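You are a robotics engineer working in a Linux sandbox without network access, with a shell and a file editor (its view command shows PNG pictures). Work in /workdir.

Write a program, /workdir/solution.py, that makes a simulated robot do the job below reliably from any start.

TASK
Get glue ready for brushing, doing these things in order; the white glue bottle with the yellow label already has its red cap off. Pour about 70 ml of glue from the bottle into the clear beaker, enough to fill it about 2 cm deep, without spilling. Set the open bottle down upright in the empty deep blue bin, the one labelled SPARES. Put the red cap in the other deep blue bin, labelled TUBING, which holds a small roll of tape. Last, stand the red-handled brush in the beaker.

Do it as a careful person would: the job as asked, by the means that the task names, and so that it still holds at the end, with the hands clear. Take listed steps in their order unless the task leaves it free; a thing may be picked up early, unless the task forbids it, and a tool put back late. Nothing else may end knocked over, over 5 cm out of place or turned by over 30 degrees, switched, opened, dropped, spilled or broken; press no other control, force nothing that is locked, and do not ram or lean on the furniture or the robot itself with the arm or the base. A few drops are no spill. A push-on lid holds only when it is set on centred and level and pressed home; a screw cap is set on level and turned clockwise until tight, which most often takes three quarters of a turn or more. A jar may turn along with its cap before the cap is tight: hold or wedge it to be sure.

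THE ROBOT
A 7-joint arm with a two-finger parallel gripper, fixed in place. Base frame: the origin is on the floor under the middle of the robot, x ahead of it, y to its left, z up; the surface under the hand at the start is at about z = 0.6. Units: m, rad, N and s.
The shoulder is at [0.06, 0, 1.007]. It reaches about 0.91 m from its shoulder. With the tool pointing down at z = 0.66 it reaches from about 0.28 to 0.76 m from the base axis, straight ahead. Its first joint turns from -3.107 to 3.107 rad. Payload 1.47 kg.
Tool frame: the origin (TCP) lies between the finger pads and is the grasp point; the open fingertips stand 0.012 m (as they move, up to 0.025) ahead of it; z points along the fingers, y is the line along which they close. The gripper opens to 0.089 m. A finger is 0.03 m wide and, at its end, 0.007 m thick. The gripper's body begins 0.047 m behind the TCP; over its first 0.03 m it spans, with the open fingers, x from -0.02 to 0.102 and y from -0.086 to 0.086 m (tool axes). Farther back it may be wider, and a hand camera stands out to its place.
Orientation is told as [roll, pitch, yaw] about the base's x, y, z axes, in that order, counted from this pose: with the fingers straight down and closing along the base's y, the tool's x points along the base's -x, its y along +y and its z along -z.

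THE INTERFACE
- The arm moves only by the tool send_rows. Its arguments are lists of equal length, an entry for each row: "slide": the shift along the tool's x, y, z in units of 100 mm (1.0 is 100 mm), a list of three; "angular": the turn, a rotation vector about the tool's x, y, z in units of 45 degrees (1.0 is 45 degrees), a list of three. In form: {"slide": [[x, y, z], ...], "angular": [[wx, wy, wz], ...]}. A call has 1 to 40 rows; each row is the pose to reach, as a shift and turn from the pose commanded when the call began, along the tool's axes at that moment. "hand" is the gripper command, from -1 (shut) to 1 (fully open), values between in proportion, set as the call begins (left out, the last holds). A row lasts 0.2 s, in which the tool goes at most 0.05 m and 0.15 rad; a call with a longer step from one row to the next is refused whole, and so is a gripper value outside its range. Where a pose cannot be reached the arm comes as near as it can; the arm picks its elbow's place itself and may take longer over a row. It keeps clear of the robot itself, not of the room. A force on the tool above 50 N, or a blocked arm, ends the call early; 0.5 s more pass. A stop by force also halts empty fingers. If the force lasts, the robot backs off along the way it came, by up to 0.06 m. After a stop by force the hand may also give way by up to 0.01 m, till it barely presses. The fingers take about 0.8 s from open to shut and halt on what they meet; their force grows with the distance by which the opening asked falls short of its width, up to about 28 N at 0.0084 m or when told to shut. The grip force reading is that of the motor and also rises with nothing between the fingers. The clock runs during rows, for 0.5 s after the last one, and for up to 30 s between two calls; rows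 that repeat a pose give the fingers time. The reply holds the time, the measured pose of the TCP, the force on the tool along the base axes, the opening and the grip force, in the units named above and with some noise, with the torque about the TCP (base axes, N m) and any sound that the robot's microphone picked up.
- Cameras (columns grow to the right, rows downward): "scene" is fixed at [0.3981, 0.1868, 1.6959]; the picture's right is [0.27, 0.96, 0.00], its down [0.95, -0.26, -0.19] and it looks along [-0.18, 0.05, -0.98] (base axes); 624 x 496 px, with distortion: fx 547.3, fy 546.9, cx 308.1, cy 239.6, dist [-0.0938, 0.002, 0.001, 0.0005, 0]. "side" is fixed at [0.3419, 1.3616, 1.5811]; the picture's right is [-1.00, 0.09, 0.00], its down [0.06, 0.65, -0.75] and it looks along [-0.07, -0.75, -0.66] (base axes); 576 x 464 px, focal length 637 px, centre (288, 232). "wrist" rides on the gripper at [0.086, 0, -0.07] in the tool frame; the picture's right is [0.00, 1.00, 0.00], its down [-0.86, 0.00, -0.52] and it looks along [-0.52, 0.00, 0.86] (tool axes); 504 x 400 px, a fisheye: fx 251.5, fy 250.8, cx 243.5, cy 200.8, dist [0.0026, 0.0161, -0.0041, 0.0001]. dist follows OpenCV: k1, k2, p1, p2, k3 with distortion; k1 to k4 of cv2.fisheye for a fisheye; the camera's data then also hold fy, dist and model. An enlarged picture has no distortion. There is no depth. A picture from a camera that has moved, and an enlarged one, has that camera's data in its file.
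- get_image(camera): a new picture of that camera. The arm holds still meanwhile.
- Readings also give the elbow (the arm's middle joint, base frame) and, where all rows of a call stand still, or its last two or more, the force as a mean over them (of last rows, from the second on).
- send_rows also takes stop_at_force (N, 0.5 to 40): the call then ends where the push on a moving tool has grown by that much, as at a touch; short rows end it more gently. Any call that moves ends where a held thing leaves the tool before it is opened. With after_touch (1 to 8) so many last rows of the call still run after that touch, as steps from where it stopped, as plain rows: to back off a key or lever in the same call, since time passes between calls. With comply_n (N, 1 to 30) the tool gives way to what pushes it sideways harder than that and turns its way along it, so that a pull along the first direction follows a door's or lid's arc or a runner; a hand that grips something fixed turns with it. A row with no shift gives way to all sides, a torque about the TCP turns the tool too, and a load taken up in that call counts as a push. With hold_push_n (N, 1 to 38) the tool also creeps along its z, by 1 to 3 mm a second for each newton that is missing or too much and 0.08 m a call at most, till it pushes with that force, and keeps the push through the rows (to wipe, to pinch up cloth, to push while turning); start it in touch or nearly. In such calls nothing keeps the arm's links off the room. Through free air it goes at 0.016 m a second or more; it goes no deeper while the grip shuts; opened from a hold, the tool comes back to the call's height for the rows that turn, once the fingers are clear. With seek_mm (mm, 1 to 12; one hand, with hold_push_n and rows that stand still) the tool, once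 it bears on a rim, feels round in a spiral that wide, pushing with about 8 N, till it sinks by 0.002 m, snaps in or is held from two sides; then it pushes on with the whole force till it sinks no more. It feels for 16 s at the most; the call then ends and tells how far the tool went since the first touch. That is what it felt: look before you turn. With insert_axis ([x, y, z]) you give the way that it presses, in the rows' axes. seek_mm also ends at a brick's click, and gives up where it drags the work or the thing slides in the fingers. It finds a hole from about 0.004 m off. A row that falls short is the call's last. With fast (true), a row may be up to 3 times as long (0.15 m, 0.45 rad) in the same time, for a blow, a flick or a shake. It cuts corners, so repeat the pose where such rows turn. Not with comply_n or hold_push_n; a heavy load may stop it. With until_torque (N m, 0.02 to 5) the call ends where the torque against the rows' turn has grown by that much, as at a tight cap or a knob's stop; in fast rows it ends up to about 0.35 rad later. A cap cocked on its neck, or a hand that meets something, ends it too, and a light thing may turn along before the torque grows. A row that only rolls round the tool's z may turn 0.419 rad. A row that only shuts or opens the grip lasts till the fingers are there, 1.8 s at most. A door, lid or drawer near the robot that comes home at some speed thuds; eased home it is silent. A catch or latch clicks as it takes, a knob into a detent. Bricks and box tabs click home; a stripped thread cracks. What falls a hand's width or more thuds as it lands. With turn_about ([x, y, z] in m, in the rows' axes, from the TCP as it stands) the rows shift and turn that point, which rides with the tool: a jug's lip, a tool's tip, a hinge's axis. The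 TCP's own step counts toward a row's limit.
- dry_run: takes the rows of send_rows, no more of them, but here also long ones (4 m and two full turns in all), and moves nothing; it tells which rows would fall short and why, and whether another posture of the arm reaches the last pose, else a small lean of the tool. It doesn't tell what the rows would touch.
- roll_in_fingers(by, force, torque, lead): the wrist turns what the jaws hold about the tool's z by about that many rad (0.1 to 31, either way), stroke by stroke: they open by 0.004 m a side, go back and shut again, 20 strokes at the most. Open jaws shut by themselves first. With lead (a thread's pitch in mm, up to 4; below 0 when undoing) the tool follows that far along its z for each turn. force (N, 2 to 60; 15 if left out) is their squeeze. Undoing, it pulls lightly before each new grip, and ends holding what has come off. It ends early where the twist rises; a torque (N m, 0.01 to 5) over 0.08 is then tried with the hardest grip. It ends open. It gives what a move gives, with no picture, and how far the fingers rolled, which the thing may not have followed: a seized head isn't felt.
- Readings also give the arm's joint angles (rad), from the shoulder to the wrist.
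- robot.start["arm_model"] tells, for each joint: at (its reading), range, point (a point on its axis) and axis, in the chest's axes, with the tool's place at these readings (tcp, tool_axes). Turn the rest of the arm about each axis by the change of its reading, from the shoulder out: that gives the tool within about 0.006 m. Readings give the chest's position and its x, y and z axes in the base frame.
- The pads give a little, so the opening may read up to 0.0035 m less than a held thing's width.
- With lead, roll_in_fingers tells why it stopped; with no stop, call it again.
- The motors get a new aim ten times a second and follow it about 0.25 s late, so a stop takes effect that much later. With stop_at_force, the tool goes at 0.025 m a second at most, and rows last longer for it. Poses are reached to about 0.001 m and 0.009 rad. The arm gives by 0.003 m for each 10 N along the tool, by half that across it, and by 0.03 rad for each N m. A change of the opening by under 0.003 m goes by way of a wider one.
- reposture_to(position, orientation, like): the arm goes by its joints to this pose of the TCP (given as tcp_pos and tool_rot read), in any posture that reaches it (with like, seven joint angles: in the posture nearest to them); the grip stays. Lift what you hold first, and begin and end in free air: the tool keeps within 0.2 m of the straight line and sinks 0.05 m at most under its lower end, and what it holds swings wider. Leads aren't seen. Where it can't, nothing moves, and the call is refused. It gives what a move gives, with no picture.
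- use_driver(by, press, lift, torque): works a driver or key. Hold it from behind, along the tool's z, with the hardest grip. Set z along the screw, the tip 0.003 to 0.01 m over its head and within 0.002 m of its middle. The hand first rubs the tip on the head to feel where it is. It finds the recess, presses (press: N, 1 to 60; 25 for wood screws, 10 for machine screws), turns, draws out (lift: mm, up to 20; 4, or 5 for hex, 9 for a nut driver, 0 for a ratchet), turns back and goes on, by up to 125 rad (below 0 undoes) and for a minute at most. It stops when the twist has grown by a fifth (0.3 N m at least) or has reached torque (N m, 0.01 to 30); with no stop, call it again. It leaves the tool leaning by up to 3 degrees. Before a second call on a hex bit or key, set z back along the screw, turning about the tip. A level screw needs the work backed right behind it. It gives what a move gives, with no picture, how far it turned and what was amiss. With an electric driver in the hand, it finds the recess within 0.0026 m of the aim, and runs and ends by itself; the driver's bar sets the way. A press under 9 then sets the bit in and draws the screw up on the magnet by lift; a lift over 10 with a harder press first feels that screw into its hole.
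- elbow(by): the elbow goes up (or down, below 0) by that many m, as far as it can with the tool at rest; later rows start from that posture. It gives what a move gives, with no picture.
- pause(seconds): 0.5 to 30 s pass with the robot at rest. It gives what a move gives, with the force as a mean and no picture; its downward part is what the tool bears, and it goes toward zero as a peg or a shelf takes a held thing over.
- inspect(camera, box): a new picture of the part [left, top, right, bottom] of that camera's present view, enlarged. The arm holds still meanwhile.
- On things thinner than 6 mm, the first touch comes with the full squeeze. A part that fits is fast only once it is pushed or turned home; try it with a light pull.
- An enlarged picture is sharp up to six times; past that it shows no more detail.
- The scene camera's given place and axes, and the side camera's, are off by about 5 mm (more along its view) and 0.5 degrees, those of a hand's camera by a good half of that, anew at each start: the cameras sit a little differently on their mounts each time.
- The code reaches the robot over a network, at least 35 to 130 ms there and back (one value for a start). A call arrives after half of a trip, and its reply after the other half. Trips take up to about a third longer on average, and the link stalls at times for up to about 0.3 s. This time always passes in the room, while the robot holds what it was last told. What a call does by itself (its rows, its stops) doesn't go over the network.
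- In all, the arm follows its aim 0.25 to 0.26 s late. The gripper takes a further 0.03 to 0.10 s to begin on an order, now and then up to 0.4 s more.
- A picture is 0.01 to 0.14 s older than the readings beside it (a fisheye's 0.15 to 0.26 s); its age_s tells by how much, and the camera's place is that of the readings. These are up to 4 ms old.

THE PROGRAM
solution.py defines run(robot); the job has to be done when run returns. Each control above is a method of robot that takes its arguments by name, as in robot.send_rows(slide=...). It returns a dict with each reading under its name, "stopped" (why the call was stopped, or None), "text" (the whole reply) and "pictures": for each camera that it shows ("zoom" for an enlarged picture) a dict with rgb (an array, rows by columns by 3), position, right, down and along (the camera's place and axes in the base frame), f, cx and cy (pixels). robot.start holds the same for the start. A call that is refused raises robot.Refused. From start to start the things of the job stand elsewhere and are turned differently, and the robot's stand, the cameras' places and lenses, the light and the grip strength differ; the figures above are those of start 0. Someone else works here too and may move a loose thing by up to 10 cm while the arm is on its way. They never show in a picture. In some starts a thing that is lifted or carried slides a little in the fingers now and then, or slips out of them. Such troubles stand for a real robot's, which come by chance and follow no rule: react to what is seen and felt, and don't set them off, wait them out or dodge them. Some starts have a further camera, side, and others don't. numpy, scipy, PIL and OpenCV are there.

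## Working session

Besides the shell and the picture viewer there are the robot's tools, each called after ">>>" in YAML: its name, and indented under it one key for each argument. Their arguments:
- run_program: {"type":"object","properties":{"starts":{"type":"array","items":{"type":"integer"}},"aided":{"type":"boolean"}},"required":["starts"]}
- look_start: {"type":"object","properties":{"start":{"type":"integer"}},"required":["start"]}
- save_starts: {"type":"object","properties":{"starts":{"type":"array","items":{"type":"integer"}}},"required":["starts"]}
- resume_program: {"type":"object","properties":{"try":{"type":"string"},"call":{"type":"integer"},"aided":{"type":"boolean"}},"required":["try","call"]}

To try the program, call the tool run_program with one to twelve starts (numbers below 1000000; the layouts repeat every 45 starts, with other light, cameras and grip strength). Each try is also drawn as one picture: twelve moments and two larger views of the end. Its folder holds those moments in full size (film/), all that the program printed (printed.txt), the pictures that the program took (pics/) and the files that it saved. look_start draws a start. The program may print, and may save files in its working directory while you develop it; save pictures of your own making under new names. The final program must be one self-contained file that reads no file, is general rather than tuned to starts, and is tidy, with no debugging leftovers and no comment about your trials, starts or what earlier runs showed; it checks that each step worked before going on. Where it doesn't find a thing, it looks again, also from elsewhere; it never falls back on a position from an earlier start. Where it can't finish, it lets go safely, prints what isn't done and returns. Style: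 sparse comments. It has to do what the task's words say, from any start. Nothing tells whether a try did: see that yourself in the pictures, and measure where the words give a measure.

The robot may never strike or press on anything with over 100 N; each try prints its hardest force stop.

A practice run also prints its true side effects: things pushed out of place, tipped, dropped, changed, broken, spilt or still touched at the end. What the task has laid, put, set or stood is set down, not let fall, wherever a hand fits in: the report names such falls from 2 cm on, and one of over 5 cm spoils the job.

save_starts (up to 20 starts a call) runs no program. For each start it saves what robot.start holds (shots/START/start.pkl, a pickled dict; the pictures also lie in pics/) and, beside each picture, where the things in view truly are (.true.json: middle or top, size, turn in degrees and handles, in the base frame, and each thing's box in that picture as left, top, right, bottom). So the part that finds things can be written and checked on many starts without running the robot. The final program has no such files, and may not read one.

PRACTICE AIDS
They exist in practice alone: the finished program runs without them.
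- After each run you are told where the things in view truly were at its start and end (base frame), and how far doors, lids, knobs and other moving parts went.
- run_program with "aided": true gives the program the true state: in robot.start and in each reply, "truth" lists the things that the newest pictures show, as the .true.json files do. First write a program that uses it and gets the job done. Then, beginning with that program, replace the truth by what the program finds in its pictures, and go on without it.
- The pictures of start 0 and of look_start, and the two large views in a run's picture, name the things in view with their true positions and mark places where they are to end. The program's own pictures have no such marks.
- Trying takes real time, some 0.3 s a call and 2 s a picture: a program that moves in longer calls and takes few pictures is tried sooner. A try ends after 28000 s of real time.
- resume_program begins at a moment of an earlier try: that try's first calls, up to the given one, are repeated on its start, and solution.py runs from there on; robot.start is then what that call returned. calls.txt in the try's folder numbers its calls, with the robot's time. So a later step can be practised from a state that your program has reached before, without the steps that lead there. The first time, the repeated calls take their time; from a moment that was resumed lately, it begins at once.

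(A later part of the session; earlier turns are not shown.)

View /workdir/tmp/m1.png

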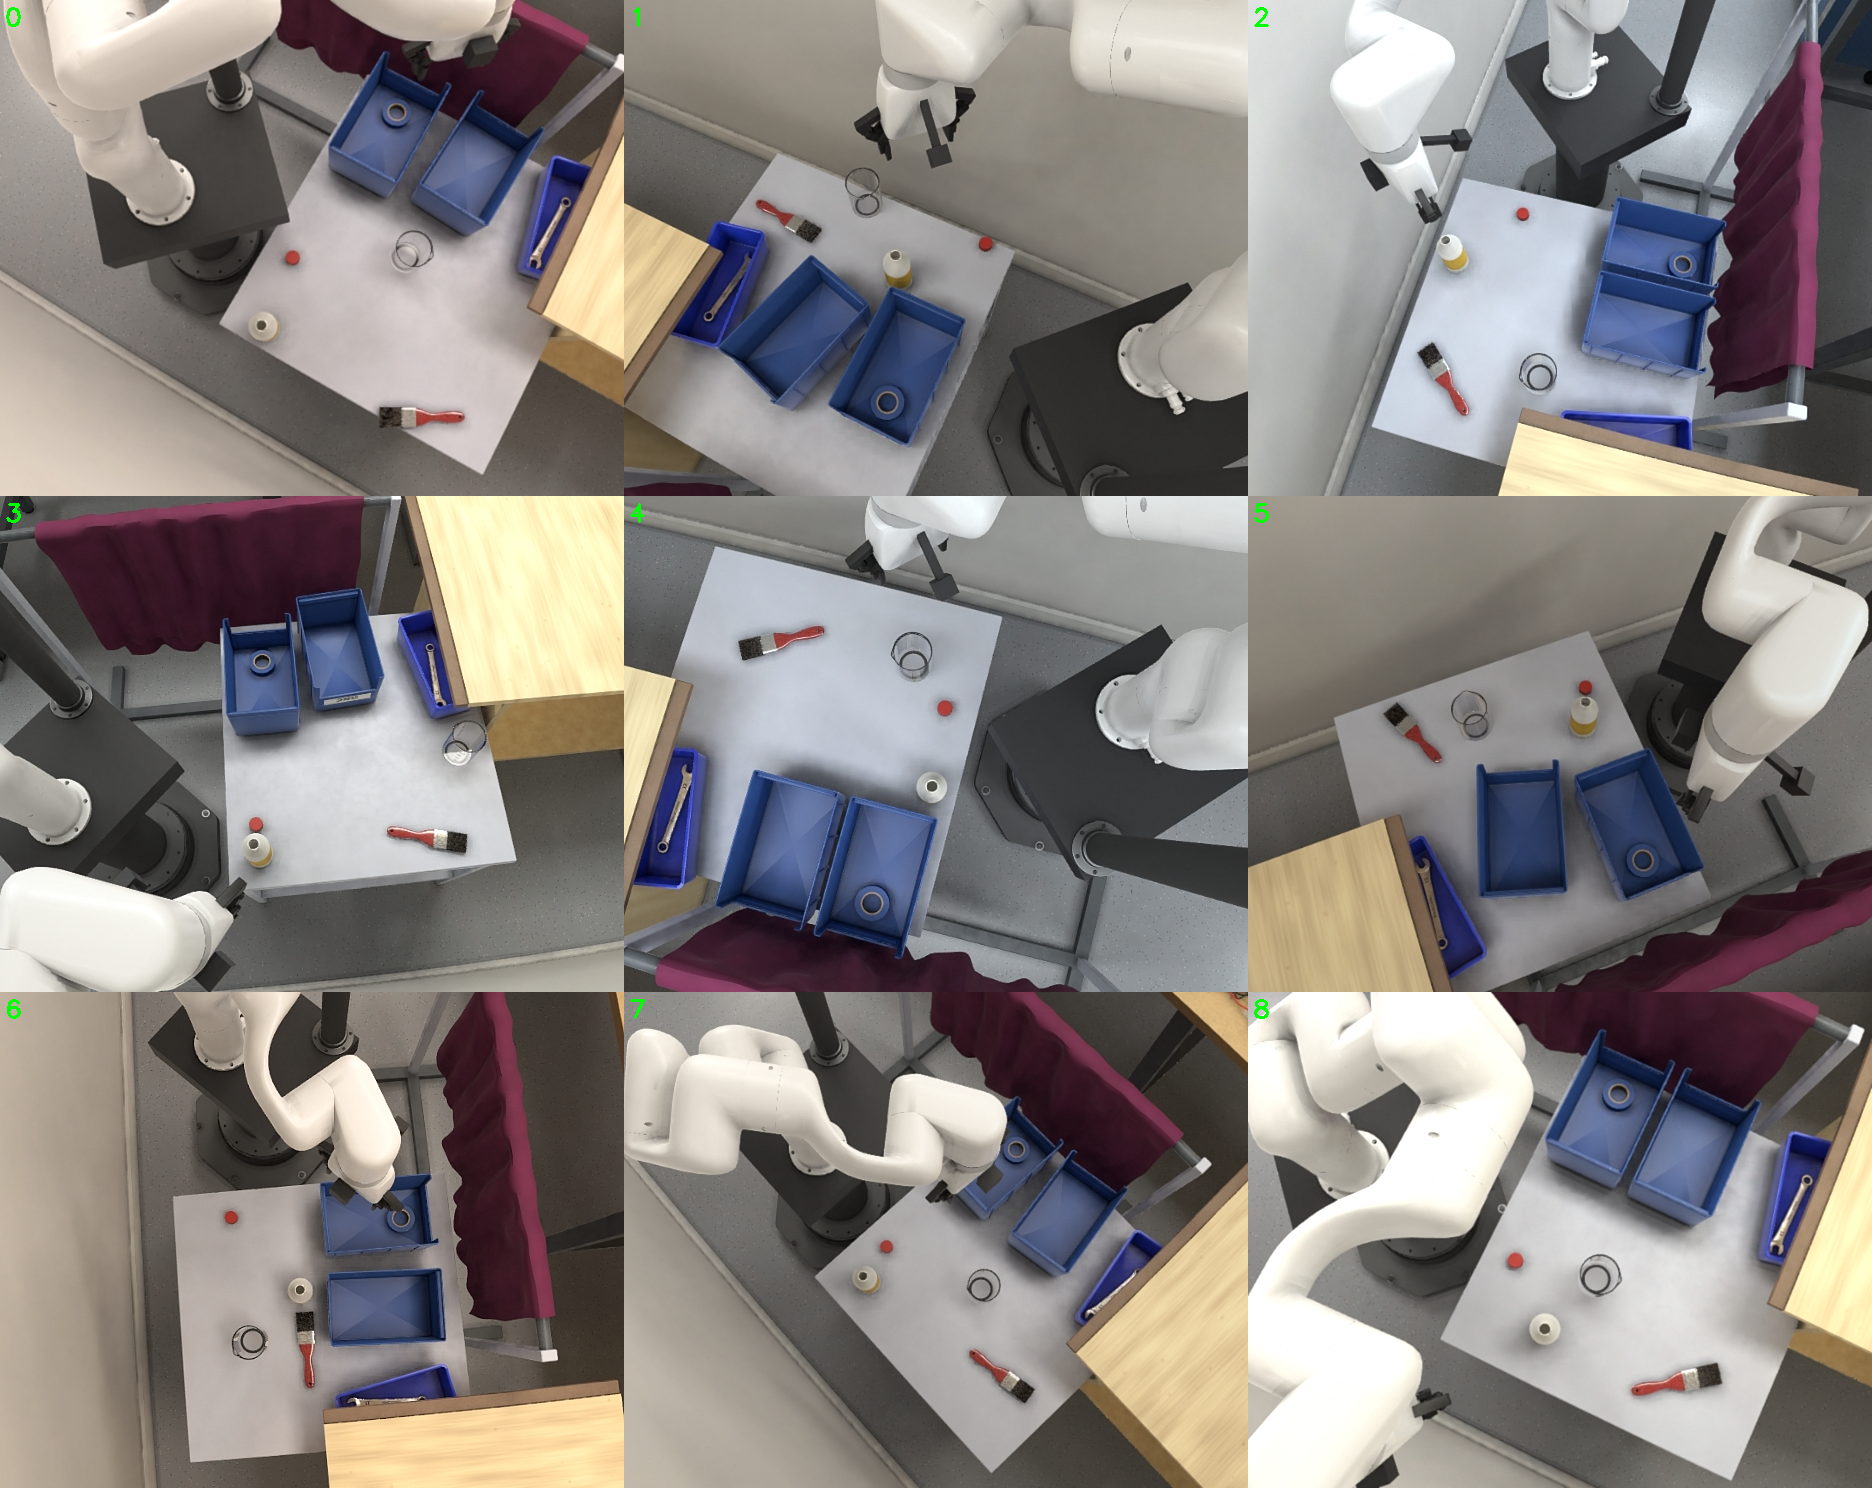

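View /workdir/tmp/m2.png

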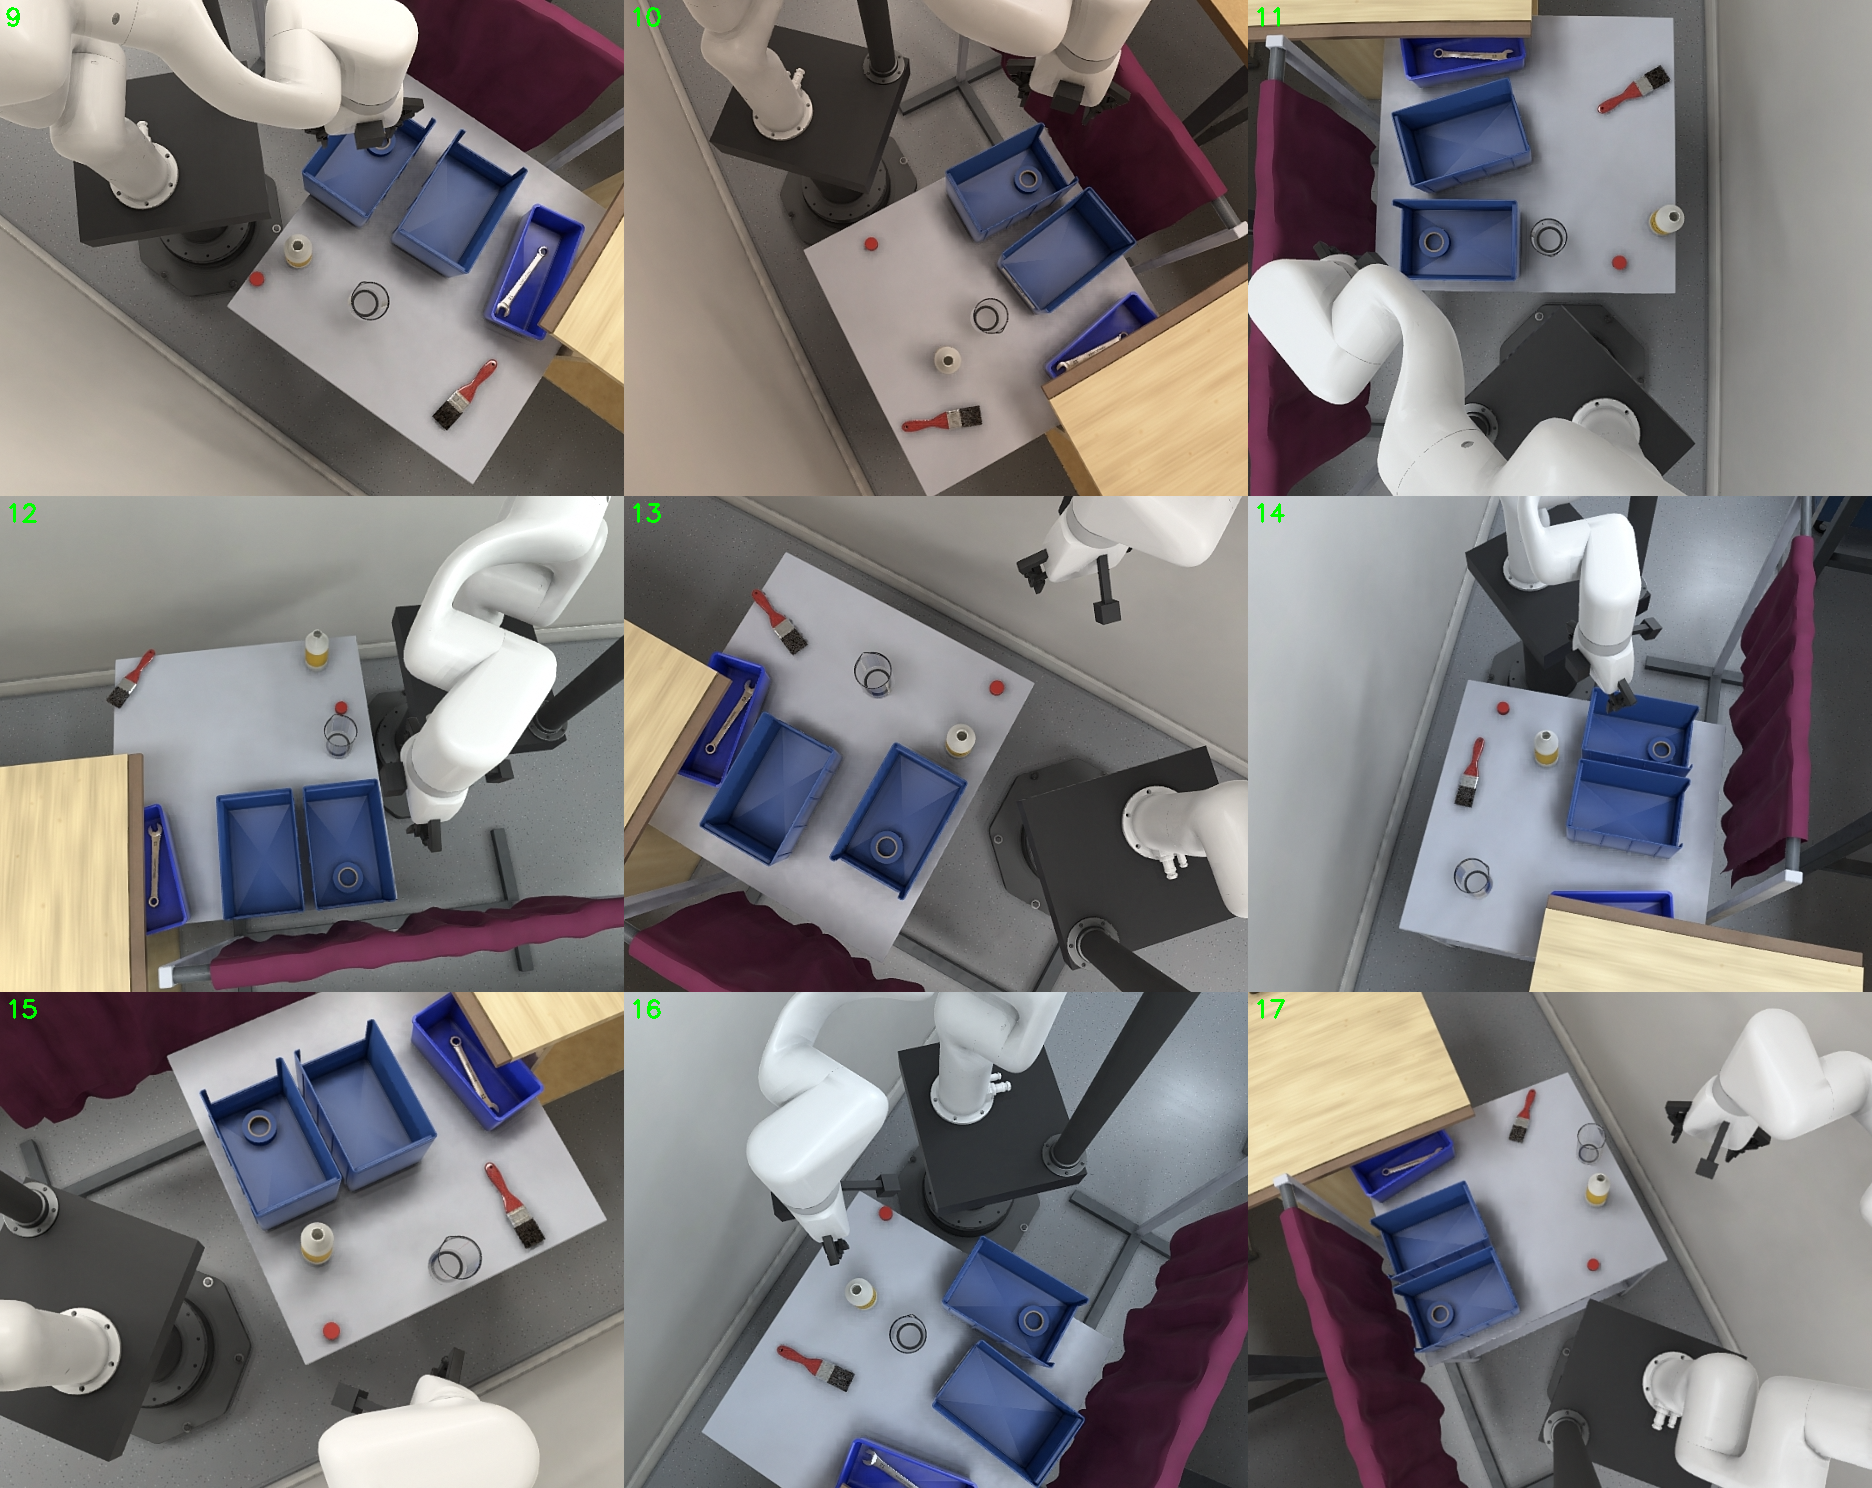

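View /workdir/tmp/m4.png

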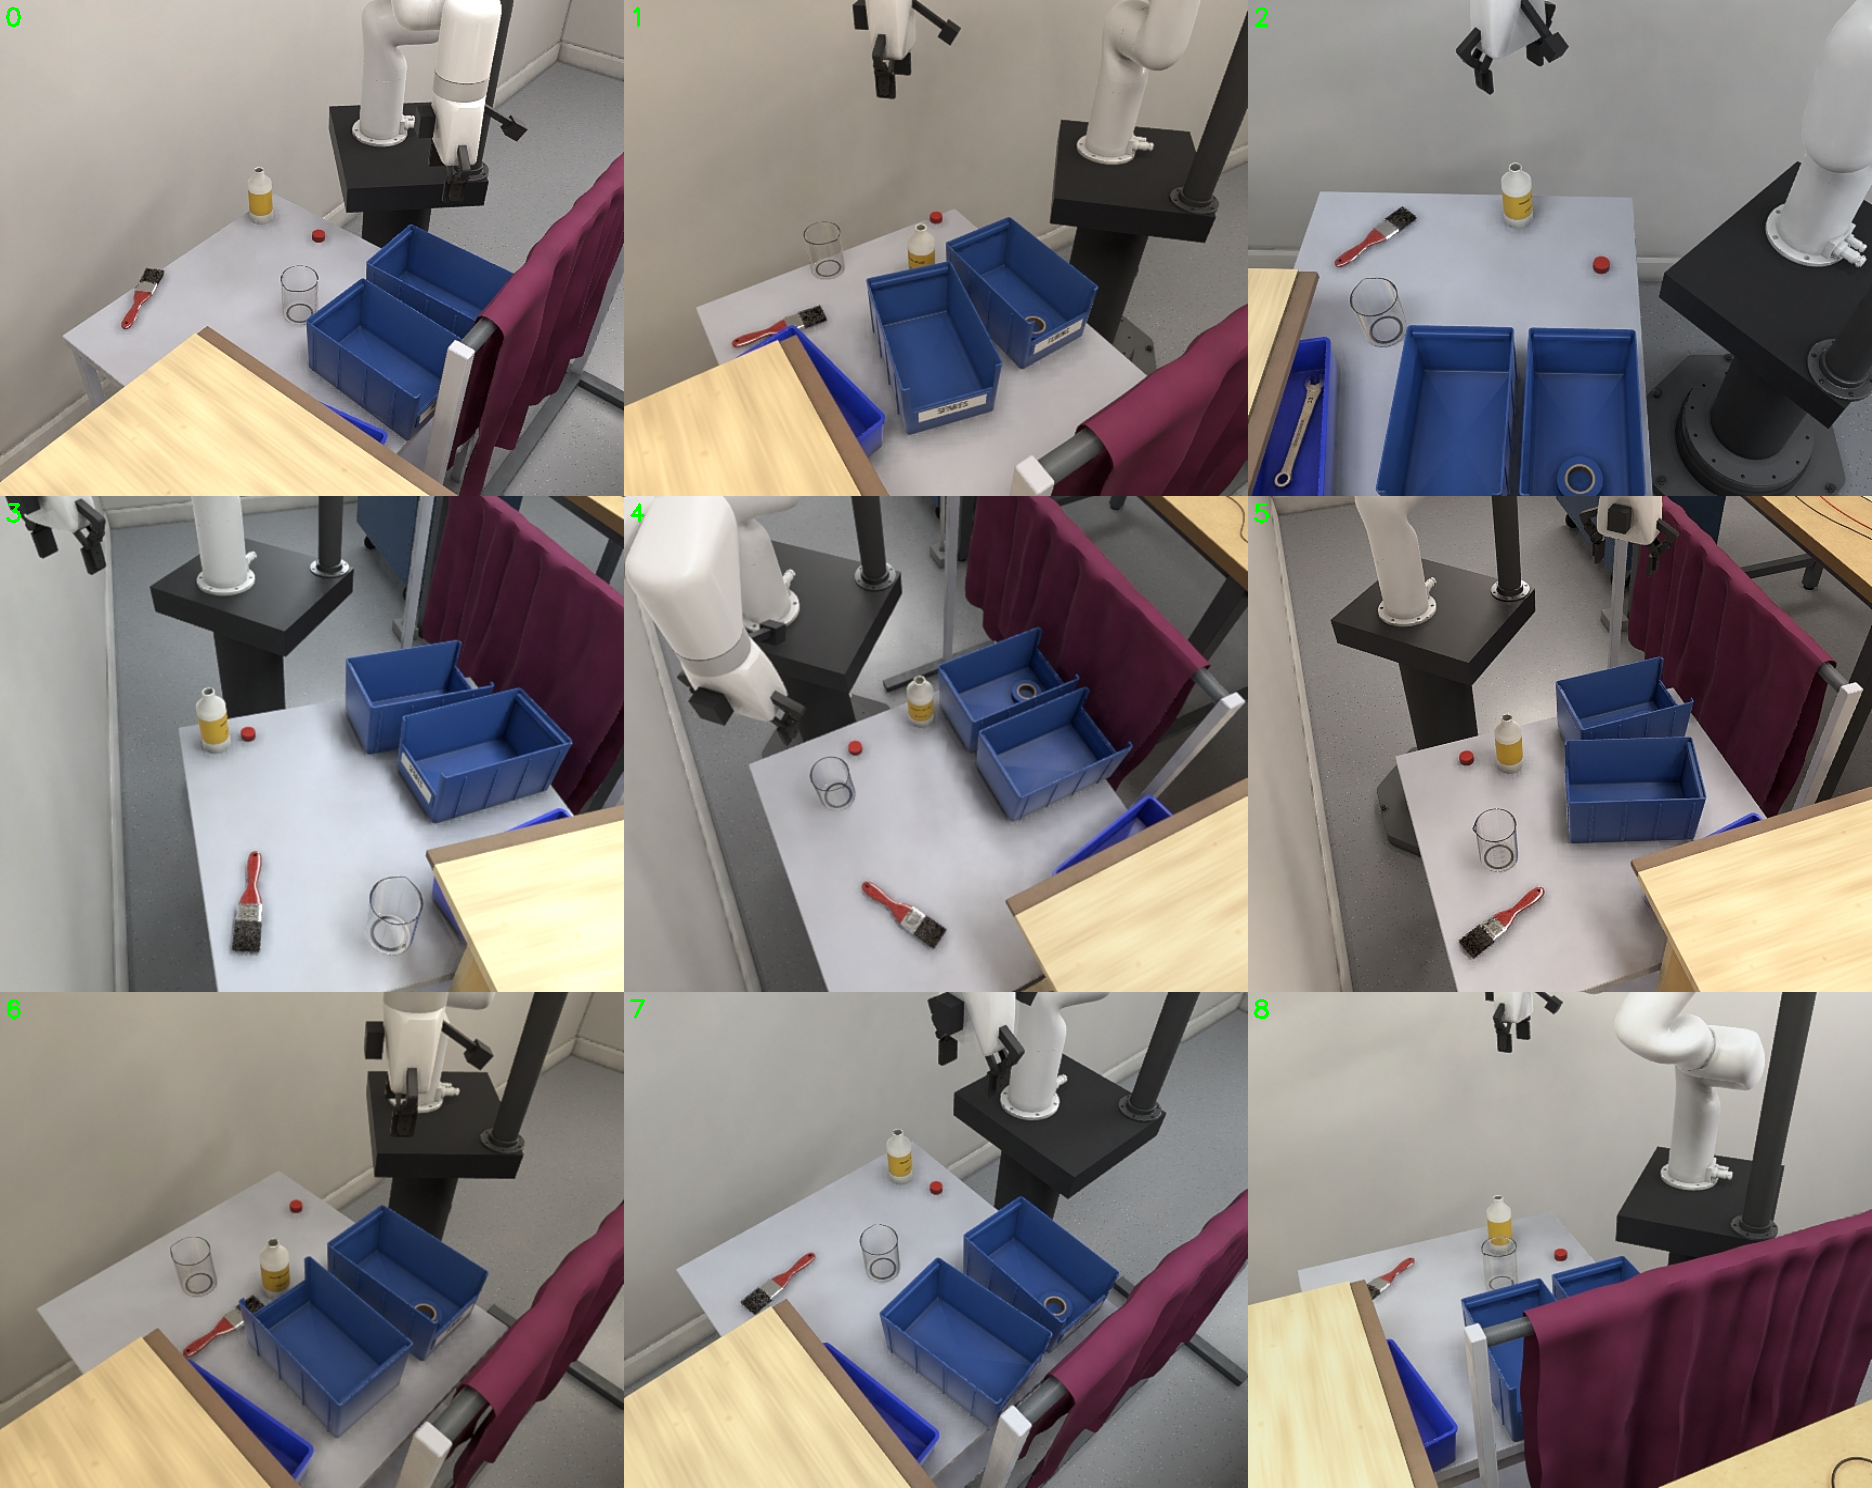

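>>> save_starts:
  starts: [20,21,22,23,24,25,26,27,28,29,30,31,32,33,34,35,36,37,38,39]

```text
shots/20: start.pkl, pics/000_scene.true.json, pics/000_wrist.true.json, pics/000_side.true.json
shots/21: start.pkl, pics/000_scene.true.json, pics/000_wrist.true.json, pics/000_side.true.json
shots/22: start.pkl, pics/000_scene.true.json, pics/000_wrist.true.json, pics/000_side.true.json
shots/23: start.pkl, pics/000_scene.true.json, pics/000_wrist.true.json, pics/000_side.true.json
shots/24: start.pkl, pics/000_scene.true.json, pics/000_wrist.true.json, pics/000_side.true.json
shots/25: start.pkl, pics/000_scene.true.json, pics/000_wrist.true.json, pics/000_side.true.json
shots/26: start.pkl, pics/000_scene.true.json, pics/000_wrist.true.json, pics/000_side.true.json
shots/27: start.pkl, pics/000_scene.true.json, pics/000_wrist.true.json, pics/000_side.true.json
shots/28: start.pkl, pics/000_scene.true.json, pics/000_wrist.true.json, pics/000_side.true.json
shots/29: start.pkl, pics/000_scene.true.json, pics/000_wrist.true.json, pics/000_side.true.json
shots/30: start.pkl, pics/000_scene.true.json, pics/000_wrist.true.json, pics/000_side.true.json
shots/31: start.pkl, pics/000_scene.true.json, pics/000_wrist.true.json, pics/000_side.true.json
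shots/32: start.pkl, pics/000_scene.true.json, pics/000_wrist.true.json, pics/000_side.true.json
shots/33: start.pkl, pics/000_scene.true.json, pics/000_wrist.true.json, pics/000_side.true.json
shots/34: start.pkl, pics/000_scene.true.json, pics/000_wrist.true.json, pics/000_side.true.json
shots/35: start.pkl, pics/000_scene.true.json, pics/000_wrist.true.json, pics/000_side.true.json
shots/36: start.pkl, pics/000_scene.true.json, pics/000_wrist.true.json, pics/000_side.true.json
shots/37: start.pkl, pics/000_scene.true.json, pics/000_wrist.true.json, pics/000_side.true.json
shots/38: start.pkl, pics/000_scene.true.json, pics/000_wrist.true.json, pics/000_side.true.json
shots/39: start.pkl, pics/000_scene.true.json, pics/000_wrist.true.json, pics/000_side.true.json
```

>>> save_starts:
  starts: [40,41,42,43,44,45,46,47,48,49,50,51,52,53,54,55,56,57,58,59]

```text
shots/40: start.pkl, pics/000_scene.true.json, pics/000_wrist.true.json, pics/000_side.true.json
shots/41: start.pkl, pics/000_scene.true.json, pics/000_wrist.true.json, pics/000_side.true.json
shots/42: start.pkl, pics/000_scene.true.json, pics/000_wrist.true.json, pics/000_side.true.json
shots/43: start.pkl, pics/000_scene.true.json, pics/000_wrist.true.json, pics/000_side.true.json
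shots/44: start.pkl, pics/000_scene.true.json, pics/000_wrist.true.json, pics/000_side.true.json
shots/45: start.pkl, pics/000_scene.true.json, pics/000_wrist.true.json, pics/000_side.true.json
shots/46: start.pkl, pics/000_scene.true.json, pics/000_wrist.true.json, pics/000_side.true.json
shots/47: start.pkl, pics/000_scene.true.json, pics/000_wrist.true.json, pics/000_side.true.json
shots/48: start.pkl, pics/000_scene.true.json, pics/000_wrist.true.json, pics/000_side.true.json
shots/49: start.pkl, pics/000_scene.true.json, pics/000_wrist.true.json, pics/000_side.true.json
shots/50: start.pkl, pics/000_scene.true.json, pics/000_wrist.true.json, pics/000_side.true.json
shots/51: start.pkl, pics/000_scene.true.json, pics/000_wrist.true.json, pics/000_side.true.json
shots/52: start.pkl, pics/000_scene.true.json, pics/000_wrist.true.json, pics/000_side.true.json
shots/53: start.pkl, pics/000_scene.true.json, pics/000_wrist.true.json, pics/000_side.true.json
shots/54: start.pkl, pics/000_scene.true.json, pics/000_wrist.true.json, pics/000_side.true.json
shots/55: start.pkl, pics/000_scene.true.json, pics/000_wrist.true.json, pics/000_side.true.json
shots/56: start.pkl, pics/000_scene.true.json, pics/000_wrist.true.json, pics/000_side.true.json
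shots/57: start.pkl, pics/000_scene.true.json, pics/000_wrist.true.json, pics/000_side.true.json
shots/58: start.pkl, pics/000_scene.true.json, pics/000_wrist.true.json, pics/000_side.true.json
shots/59: start.pkl, pics/000_scene.true.json, pics/000_wrist.true.json, pics/000_side.true.json
```

```bash
cd /workdir; cat > tmp/lay.py <<'E'
import pickle,json,numpy as np
def truth(i):
    s=pickle.load(open(f'/workdir/shots/{i}/start.pkl','rb'))
    T={}
    for c in s['pictures']:
        for t in json.load(open(f'/workdir/shots/{i}/pics/000_{c}.true.json'))['things']:
            if 'centre' in t: T[t['name']]=t
            elif 'top' in t: T.setdefault('tops',{})[tuple(t['top'])]=t
    return s,T
if __name__=='__main__':
  for i in range(60):
    s,T=truth(i)
    yaw=T['glue bottle cap']['yaw']+180
    a=np.radians(yaw);R=np.array([[np.cos(a),np.sin(a)],[-np.sin(a),np.cos(a)]])
    sh=np.array(s['arm_model']['point'][0][:2])
    def f(p): 
        q=R@(np.array(p[:2])-sh); return '(%.2f,%5.2f)'%tuple(q)
    o=f"{i:2d} y{yaw%360:3.0f} {'S' if 'side' in s['pictures'] else '-'} "
    for n in ['glue bottle','lab beaker','glue bottle cap','glue brush']:
        o+=n.split()[-1][:3]+(f(T[n]['centre']) if n in T else '?')+' '
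    o+='%4d '%((T['glue brush']['yaw']-yaw+180)%360-180)
    for p,t in sorted(T.get('tops',{}).items(),key=lambda kv:(R@np.array(kv[0][:2]))[0]): o+=f(p)+'%4d '%((t['yaw']-yaw+180)%360-180)
    o+=' tcp'+f(s['tcp_pos'])+' z%.3f'%T['glue bottle']['foot_top_z'][0]+' '+str(T['glue bottle']['size'][0])+' '+str(sh)+str(s['chest position'][2])
    print(o)
E
python3 tmp/lay.py
```

```text
 0 y 45 S bot(0.28,-0.12) bea(0.46, 0.15) cap(0.26, 0.03) bru(0.63,-0.12) -151 (0.29, 0.35)-180 (0.49, 0.37) 176  tcp(0.35, 0.36) z0.600 0.052 [0.06 0.  ]1.007
 1 y 45 S bot(0.49, 0.01) bea(0.63,-0.12) cap(0.36,-0.14) bru(0.77,-0.01)  174 (0.39, 0.18)-180 (0.59, 0.20) 165  tcp(0.48,-0.08) z0.600 0.052 [0.06 0.  ]1.0072
 2 y 45 S bot(0.46,-0.15) bea(0.66, 0.10) cap(0.31,-0.03) bru(0.71,-0.09) -130 (0.34, 0.28)-180 (0.51, 0.29)-180  tcp(0.46,-0.15) z0.600 0.052 [0.06 0.  ]1.007
 3 y 45 S bot(0.36,-0.09) bea(0.81, 0.09) cap(0.36,-0.03) bru(0.71,-0.09)  -16 (0.39, 0.29)-180 (0.57, 0.34)   5  tcp(0.32,-0.25) z0.600 0.052 [0.06 0.  ]1.0071
 4 y 45 S bot(0.29, 0.20) bea(0.39,-0.02) cap(0.31, 0.05) bru(0.65, 0.00)   29 (0.35, 0.37)-180 (0.51, 0.37)-180  tcp(0.40,-0.08) z0.600 0.052 [0.06 0.  ]1.0068
 5 y 45 S bot(0.40, 0.11) bea(0.61, 0.02) cap(0.36, 0.03) bru(0.73,-0.00)  -66 (0.39, 0.35)-180 (0.59, 0.28) -17  tcp(0.35, 0.35) z0.600 0.052 [0.06 0.  ]1.007
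 6 y 45 S bot(0.54, 0.12) bea(0.64, 0.00) cap(0.36,-0.02) bru(0.66, 0.12) -180 (0.39, 0.30)-180 (0.59, 0.29)  -3  tcp(0.38, 0.23) z0.600 0.052 [0.06 0.  ]1.007
 7 y  0 S bot(0.27,-0.11) bea(0.46, 0.06) cap(0.24,-0.03) bru(0.63,-0.03)   10 (0.28, 0.29)-180 (0.47, 0.31)-170  tcp(0.31, 0.13) z0.600 0.052 [0.06 0.  ]1.007
 8 y 45 S bot(0.41,-0.10) bea(0.46, 0.02) cap(0.31,-0.01) bru(0.67,-0.09)   37 (0.34, 0.31)-180 (0.51, 0.31)-180  tcp(0.30,-0.27) z0.600 0.052 [0.06 0.  ]1.007
 9 y 45 S bot(0.30, 0.06) bea(0.46, 0.06) cap(0.26,-0.03) bru(0.73, 0.03)  -99 (0.30, 0.29)-180 (0.50, 0.31)-177  tcp(0.29, 0.22) z0.600 0.052 [0.06 0.  ]1.0069
10 y 45 S bot(0.61, 0.06) bea(0.57, 0.18) cap(0.31, 0.04) bru(0.71,-0.01)   71 (0.34, 0.36)-180 (0.53, 0.38)   9  tcp(0.34, 0.38) z0.600 0.052 [0.06 0.  ]1.0071
11 y 45 S bot(0.39,-0.13) bea(0.35, 0.11) cap(0.31,-0.04) bru(0.67,-0.07)  -59 (0.35, 0.28)-180 (0.55, 0.27)  17  tcp(0.26, 0.35) z0.600 0.052 [0.06 0.  ]1.0069
12 y  0 S bot(0.28,-0.08) bea(0.26, 0.13) cap(0.24, 0.04) bru(0.73,-0.09)   54 (0.28, 0.36)-180 (0.45, 0.36)-180  tcp(0.21, 0.34) z0.600 0.052 [0.06 0.  ]1.0069
13 y 45 S bot(0.37, 0.03) bea(0.58,-0.00) cap(0.36,-0.11) bru(0.82,-0.02)  158 (0.39, 0.21)-180 (0.63, 0.28)   1  tcp(0.34,-0.21) z0.600 0.052 [0.06 0.  ]1.0072
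14 y 45 S bot(0.41, 0.12) bea(0.72, 0.03) cap(0.31,-0.00) bru(0.48,-0.04)    0 (0.34, 0.32)-180 (0.51, 0.32)-180  tcp(0.42, 0.21) z0.600 0.052 [0.06 0.  ]1.0071
15 y 45 S bot(0.39, 0.01) bea(0.59,-0.11) cap(0.36,-0.12) bru(0.74,-0.06)  -88 (0.39, 0.20)-180 (0.56, 0.20)-180  tcp(0.39,-0.27) z0.600 0.052 [0.06 0.  ]1.0072
16 y 45 S bot(0.43, 0.03) bea(0.45, 0.15) cap(0.26,-0.03) bru(0.61, 0.02)   97 (0.30, 0.29)-180 (0.48, 0.38)  -6  tcp(0.37,-0.02) z0.600 0.052 [0.06 0.  ]1.0069
17 y 45 S bot(0.46,-0.06) bea(0.58,-0.10) cap(0.31, 0.02) bru(0.76, 0.01)  140 (0.34, 0.34)-180 (0.51, 0.34)-180  tcp(0.36,-0.18) z0.600 0.052 [0.06 0.  ]1.0068
18 y  0 S bot(0.27, 0.04) bea(0.39,-0.13) cap(0.24,-0.02) bru(0.55, 0.12)  174 (0.28, 0.30)-180 (0.45, 0.30)-180  tcp(0.39,-0.09) z0.600 0.052 [0.06 0.  ]1.0071
19 y 45 S bot(0.38, 0.11) bea(0.73,-0.07) cap(0.31, 0.04) bru(0.56,-0.07) -156 (0.34, 0.36)-180 (0.54, 0.32) 169  tcp(0.35,-0.15) z0.600 0.052 [0.06 0.  ]1.007
20 y 45 S bot(0.37,-0.11) bea(0.65, 0.09) cap(0.31,-0.01) bru(0.70,-0.05)  -41 (0.34, 0.31)-180 (0.51, 0.31)-180  tcp(0.45,-0.11) z0.600 0.052 [0.06 0.  ]1.0069
21 y 45 S bot(0.39,-0.11) bea(0.51,-0.08) cap(0.26,-0.11) bru(0.69,-0.08)   13 (0.29, 0.21)-180 (0.47, 0.21)  -7  tcp(0.26,-0.31) z0.600 0.052 [0.06 0.  ]1.0069
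22 y 45 S bot(0.43, 0.07) bea(0.67, 0.16) cap(0.36, 0.09) bru(0.68,-0.00) -146 (0.39, 0.41)-180 (0.56, 0.41)-180  tcp(0.45,-0.15) z0.600 0.052 [0.06 0.  ]1.007
23 y 45 S bot(0.54,-0.01) bea(0.63,-0.10) cap(0.36,-0.14) bru(0.79,-0.07)  -17 (0.39, 0.18)-180 (0.62, 0.21)-174  tcp(0.31, 0.30) z0.600 0.052 [0.06 0.  ]1.0069
24 y 45 S bot(0.38,-0.11) bea(0.58, 0.07) cap(0.31, 0.01) bru(0.56,-0.08)   16 (0.35, 0.33)-180 (0.51, 0.33)-180  tcp(0.31,-0.25) z0.600 0.052 [0.06 0.  ]1.0072
25 y 45 S bot(0.40, 0.11) bea(0.49,-0.04) cap(0.26,-0.04) bru(0.71,-0.02)   85 (0.29, 0.28)-180 (0.46, 0.28)-180  tcp(0.38, 0.17) z0.600 0.052 [0.06 0.  ]1.0071
26 y 45 S bot(0.52, 0.11) bea(0.71,-0.10) cap(0.31,-0.08) bru(0.75, 0.01) -178 (0.35, 0.24)-180 (0.52, 0.35)-179  tcp(0.36, 0.22) z0.600 0.052 [0.06 0.  ]1.0071
27 y 45 S bot(0.40, 0.08) bea(0.37,-0.03) cap(0.26,-0.03) bru(0.74, 0.02)  -58 (0.29, 0.29)-180 (0.50, 0.28) -10  tcp(0.37, 0.36) z0.600 0.052 [0.06 0.  ]1.0069
28 y 45 S bot(0.38, 0.05) bea(0.53,-0.03) cap(0.31,-0.07) bru(0.76,-0.05) -149 (0.34, 0.25)-180 (0.57, 0.35)   6  tcp(0.35, 0.34) z0.600 0.052 [0.06 0.  ]1.007
29 y  0 S bot(0.42, 0.14) bea(0.45,-0.12) cap(0.24, 0.01) bru(0.58, 0.04)   79 (0.28, 0.33)-180 (0.45, 0.33)-180  tcp(0.47, 0.04) z0.600 0.052 [0.06 0.  ]1.0069
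30 y 45 S bot(0.38, 0.05) bea(0.70,-0.15) cap(0.31,-0.04) bru(0.68, 0.06)  -81 (0.34, 0.28)-180 (0.51, 0.28)-180  tcp(0.42,-0.03) z0.600 0.052 [0.06 0.  ]1.007
31 y 45 S bot(0.35,-0.01) bea(0.58,-0.12) cap(0.38,-0.08) bru(0.77, 0.03) -161 (0.42, 0.24)-180 (0.61, 0.25)-176  tcp(0.37,-0.30) z0.600 0.052 [0.06 0.  ]1.0071
32 y 45 S bot(0.35,-0.03) bea(0.43, 0.11) cap(0.31, 0.08) bru(0.71, 0.00)   97 (0.35, 0.40)-180 (0.51, 0.40)-180  tcp(0.41, 0.11) z0.600 0.052 [0.06 0.  ]1.0071
33 y 45 S bot(0.35, 0.08) bea(0.47,-0.10) cap(0.27,-0.08) bru(0.73,-0.04)  -17 (0.31, 0.24)-180 (0.48, 0.24)-180  tcp(0.29,-0.20) z0.600 0.052 [0.06 0.  ]1.007
34 y 45 S bot(0.45, 0.20) bea(0.55, 0.01) cap(0.31, 0.05) bru(0.67, 0.11)   63 (0.35, 0.37)-180 (0.51, 0.37)-180  tcp(0.38,-0.15) z0.600 0.052 [0.06 0.  ]1.007
35 y 45 S bot(0.34,-0.04) bea(0.51, 0.01) cap(0.31,-0.14) bru(0.78,-0.05) -126 (0.34, 0.19)-180 (0.51, 0.19)-180  tcp(0.43, 0.12) z0.600 0.052 [0.06 0.  ]1.0071
36 y 45 S bot(0.29,-0.12) bea(0.42, 0.04) cap(0.31,-0.04) bru(0.61,-0.05) -112 (0.34, 0.28)-180 (0.55, 0.28)  12  tcp(0.37,-0.30) z0.600 0.052 [0.06 0.  ]1.0069
37 y 45 S bot(0.56,-0.07) bea(0.50, 0.03) cap(0.31,-0.07) bru(0.73,-0.01)   -8 (0.34, 0.25)-180 (0.54, 0.34)  -3  tcp(0.43, 0.00) z0.600 0.052 [0.06 0.  ]1.0071
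38 y 45 S bot(0.40,-0.06) bea(0.49, 0.12) cap(0.31, 0.03) bru(0.69, 0.00)   93 (0.34, 0.35)-180 (0.54, 0.32)  21  tcp(0.32,-0.14) z0.600 0.052 [0.06 0.  ]1.007
39 y 45 S bot(0.49, 0.13) bea(0.64,-0.02) cap(0.36, 0.08) bru(0.72, 0.15) -109 (0.39, 0.40)-180 (0.59, 0.40)-170  tcp(0.29, 0.26) z0.600 0.052 [0.06 0.  ]1.007
40 y 45 S bot(0.40,-0.02) bea(0.63, 0.00) cap(0.27,-0.13) bru(0.65,-0.14) -102 (0.30, 0.19)-180 (0.47, 0.19)-180  tcp(0.47,-0.12) z0.600 0.052 [0.06 0.  ]1.0069
41 y 45 S bot(0.34,-0.12) bea(0.49,-0.08) cap(0.27,-0.08) bru(0.67,-0.07)   43 (0.31, 0.24)-180 (0.49, 0.23)   5  tcp(0.36, 0.02) z0.600 0.052 [0.06 0.  ]1.007
42 y 45 S bot(0.43, 0.01) bea(0.76,-0.12) cap(0.39,-0.08) bru(0.60, 0.00) -121 (0.43, 0.24)-180 (0.59, 0.32)   1  tcp(0.30, 0.24) z0.600 0.052 [0.06 0.  ]1.0069
43 y315 S bot(0.48,-0.16) bea(0.49, 0.06) cap(0.26,-0.04) bru(0.65,-0.06)   36 (0.29, 0.28)-180 (0.46, 0.28)-180  tcp(0.45, 0.06) z0.600 0.052 [0.06 0.  ]1.0068
44 y 45 S bot(0.39, 0.02) bea(0.67,-0.08) cap(0.31, 0.00) bru(0.63, 0.04) -169 (0.34, 0.32)-180 (0.51, 0.32)-180  tcp(0.39, 0.11) z0.600 0.052 [0.06 0.  ]1.0069
45 y 45 S bot(0.28,-0.12) bea(0.46, 0.15) cap(0.26, 0.03) bru(0.63,-0.12) -151 (0.29, 0.35)-180 (0.49, 0.37) 176  tcp(0.48,-0.05) z0.600 0.052 [0.06 0.  ]1.0069
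46 y 45 S bot(0.49, 0.01) bea(0.63,-0.12) cap(0.36,-0.14) bru(0.77,-0.01)  174 (0.39, 0.18)-180 (0.59, 0.20) 165  tcp(0.31,-0.30) z0.600 0.052 [0.06 0.  ]1.0069
47 y 45 S bot(0.46,-0.15) bea(0.66, 0.10) cap(0.31,-0.03) bru(0.71,-0.09) -130 (0.34, 0.28)-180 (0.51, 0.29)-180  tcp(0.34,-0.21) z0.600 0.052 [0.06 0.  ]1.007
48 y 45 S bot(0.36,-0.09) bea(0.81, 0.09) cap(0.36,-0.03) bru(0.71,-0.09)  -16 (0.39, 0.29)-180 (0.57, 0.34)   5  tcp(0.36, 0.09) z0.600 0.052 [0.06 0.  ]1.007
49 y 45 S bot(0.29, 0.20) bea(0.39,-0.02) cap(0.31, 0.05) bru(0.65, 0.00)   29 (0.35, 0.37)-180 (0.51, 0.37)-180  tcp(0.41, 0.27) z0.600 0.052 [0.06 0.  ]1.0068
50 y 45 S bot(0.40, 0.11) bea(0.61, 0.02) cap(0.36, 0.03) bru(0.73,-0.00)  -66 (0.39, 0.35)-180 (0.59, 0.28) -17  tcp(0.47, 0.18) z0.600 0.052 [0.06 0.  ]1.0071
51 y 45 S bot(0.54, 0.12) bea(0.64, 0.00) cap(0.36,-0.02) bru(0.66, 0.12) -180 (0.39, 0.30)-180 (0.59, 0.29)  -3  tcp(0.38, 0.14) z0.600 0.052 [0.06 0.  ]1.0072
52 y  0 S bot(0.27,-0.11) bea(0.46, 0.06) cap(0.24,-0.03) bru(0.63,-0.03)   10 (0.28, 0.29)-180 (0.47, 0.31)-170  tcp(0.40,-0.07) z0.600 0.052 [0.06 0.  ]1.007
53 y 45 S bot(0.41,-0.10) bea(0.46, 0.02) cap(0.31,-0.01) bru(0.67,-0.09)   37 (0.34, 0.31)-180 (0.51, 0.31)-180  tcp(0.44, 0.20) z0.600 0.052 [0.06 0.  ]1.0071
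54 y 45 S bot(0.30, 0.06) bea(0.46, 0.06) cap(0.26,-0.03) bru(0.73, 0.03)  -99 (0.30, 0.29)-180 (0.50, 0.31)-177  tcp(0.31, 0.32) z0.600 0.052 [0.06 0.  ]1.007
55 y 45 S bot(0.61, 0.06) bea(0.57, 0.18) cap(0.31, 0.04) bru(0.71,-0.01)   71 (0.34, 0.36)-180 (0.53, 0.38)   9  tcp(0.43, 0.18) z0.600 0.052 [0.06 0.  ]1.007
56 y 45 S bot(0.39,-0.13) bea(0.35, 0.11) cap(0.31,-0.04) bru(0.67,-0.07)  -59 (0.35, 0.28)-180 (0.55, 0.27)  17  tcp(0.34,-0.22) z0.600 0.052 [0.06 0.  ]1.0071
57 y  0 S bot(0.28,-0.08) bea(0.26, 0.13) cap(0.24, 0.04) bru(0.73,-0.09)   54 (0.28, 0.36)-180 (0.45, 0.36)-180  tcp(0.40,-0.06) z0.600 0.052 [0.06 0.  ]1.0069
58 y 45 S bot(0.37, 0.03) bea(0.58,-0.00) cap(0.36,-0.11) bru(0.82,-0.02)  158 (0.39, 0.21)-180 (0.63, 0.28)   1  tcp(0.48,-0.08) z0.600 0.052 [0.06 0.  ]1.0068
59 y 45 S bot(0.41, 0.12) bea(0.72, 0.03) cap(0.31,-0.00) bru(0.48,-0.04)    0 (0.34, 0.32)-180 (0.51, 0.32)-180  tcp(0.47,-0.10) z0.600 0.052 [0.06 0.  ]1.0069
```

```bash
cd /workdir; cat > tmp/cam.py <<'E'
import numpy as np, cv2
def project(c,P):
    P=np.asarray(P,float); d=P-np.asarray(c['position'])
    x=d@np.asarray(c['right']);y=d@np.asarray(c['down']);z=d@np.asarray(c['along'])
    m=c.get('model');f=c['f'];fy=c.get('fy',f)
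    if m=='fisheye':
        r=np.hypot(x,y)+1e-12;t=np.arctan2(r,z);k=c['dist'];t2=t*t
        s=t*(1+t2*(k[0]+t2*(k[1]+t2*(k[2]+t2*k[3]))))/r
        a,b=x*s,y*s
    else:
        a,b=x/z,y/z
        if 'dist' in c:
            k1,k2,p1,p2,k3=c['dist'];r2=a*a+b*b;s=1+r2*(k1+r2*(k2+r2*k3))
            a,b=a*s+2*p1*a*b+p2*(r2+2*a*a),b*s+p1*(r2+2*b*b)+2*p2*a*b
    return np.stack([f*a+c['cx'],fy*b+c['cy']],-1)
def rays(c,uv):
    uv=np.asarray(uv,float).reshape(-1,1,2);K=np.array([[c['f'],0,c['cx']],[0,c.get('fy',c['f']),c['cy']],[0,0,1]])
    if c.get('model')=='fisheye': n=cv2.fisheye.undistortPoints(uv,K,np.array(c['dist'],float))
    else: n=cv2.undistortPoints(uv,K,np.array(c.get('dist',[0]*5),float))
    n=n.reshape(-1,2);d=n[:,:1]*np.array(c['right'])+n[:,1:]*np.array(c['down'])+np.array(c['along'])
    return d/np.linalg.norm(d,axis=1,keepdims=True)
def onplane(c,uv,z):
    d=rays(c,uv);p=np.array(c['position']);return p+d*((z-p[2])/d[:,2])[:,None]
def tri(obs):
    A=np.zeros((3,3));b=np.zeros(3)
    for c,uv in obs:
        d=rays(c,uv)[0];M=np.eye(3)-np.outer(d,d);A+=M;b+=M@np.array(c['position'])
    return np.linalg.solve(A,b)
E
cat > tmp/rect.py <<'E'
import sys;sys.path.insert(0,'tmp')
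from lay import *;from cam import *
def frame(T):
    a=np.radians(T['glue bottle cap']['yaw']+180);R=np.array([[np.cos(a),-np.sin(a)],[np.sin(a),np.cos(a)]])
    return R,np.array(T['glue bottle cap']['centre'][:2])
def rect(i,z,cam='scene',res=0.002):
    s,T=truth(i);R,o=frame(T)
    u,v=np.meshgrid(np.arange(-0.6,1.0,res),np.arange(0.9,-0.6,-res))
    xy=np.stack([u,v],-1)@R.T+o
    P=np.concatenate([xy,np.full(u.shape+(1,),z)],-1)
    c=s['pictures'][cam];m=project(c,P).astype(np.float32)
    im=cv2.remap(c['rgb'],m[...,0],m[...,1],cv2.INTER_LINEAR).astype(float)
    ok=(m[...,0]>0)&(m[...,0]<c['rgb'].shape[1]-1)&(m[...,1]>0)&(m[...,1]<c['rgb'].shape[0]-1)
    im[~ok]=np.nan
    return im
if __name__=='__main__':
    out=[]
    for z in map(float,sys.argv[1:]):
        st=np.stack([rect(i,z).astype(np.float32) for i in range(0,40,2)])
        m=np.nan_to_num(np.nanmedian(st,0)).astype(np.uint8)[:,:,::-1].copy()
        for k in range(0,800,50):
            cv2.line(m,(k,0),(k,8),(0,255,0));cv2.putText(m,'%.1f'%(k*0.002-0.6),(k,20),0,0.4,(0,255,0))
            cv2.line(m,(0,k),(8,k),(0,255,0));cv2.putText(m,'%.1f'%(0.9-k*0.002),(10,k),0,0.4,(0,255,0))
        out.append(m)
    cv2.imwrite('tmp/r.png',np.hstack(out))
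E
python3 tmp/rect.py 0.6 0.9 2>/dev/null
```

```text
(no output)
```

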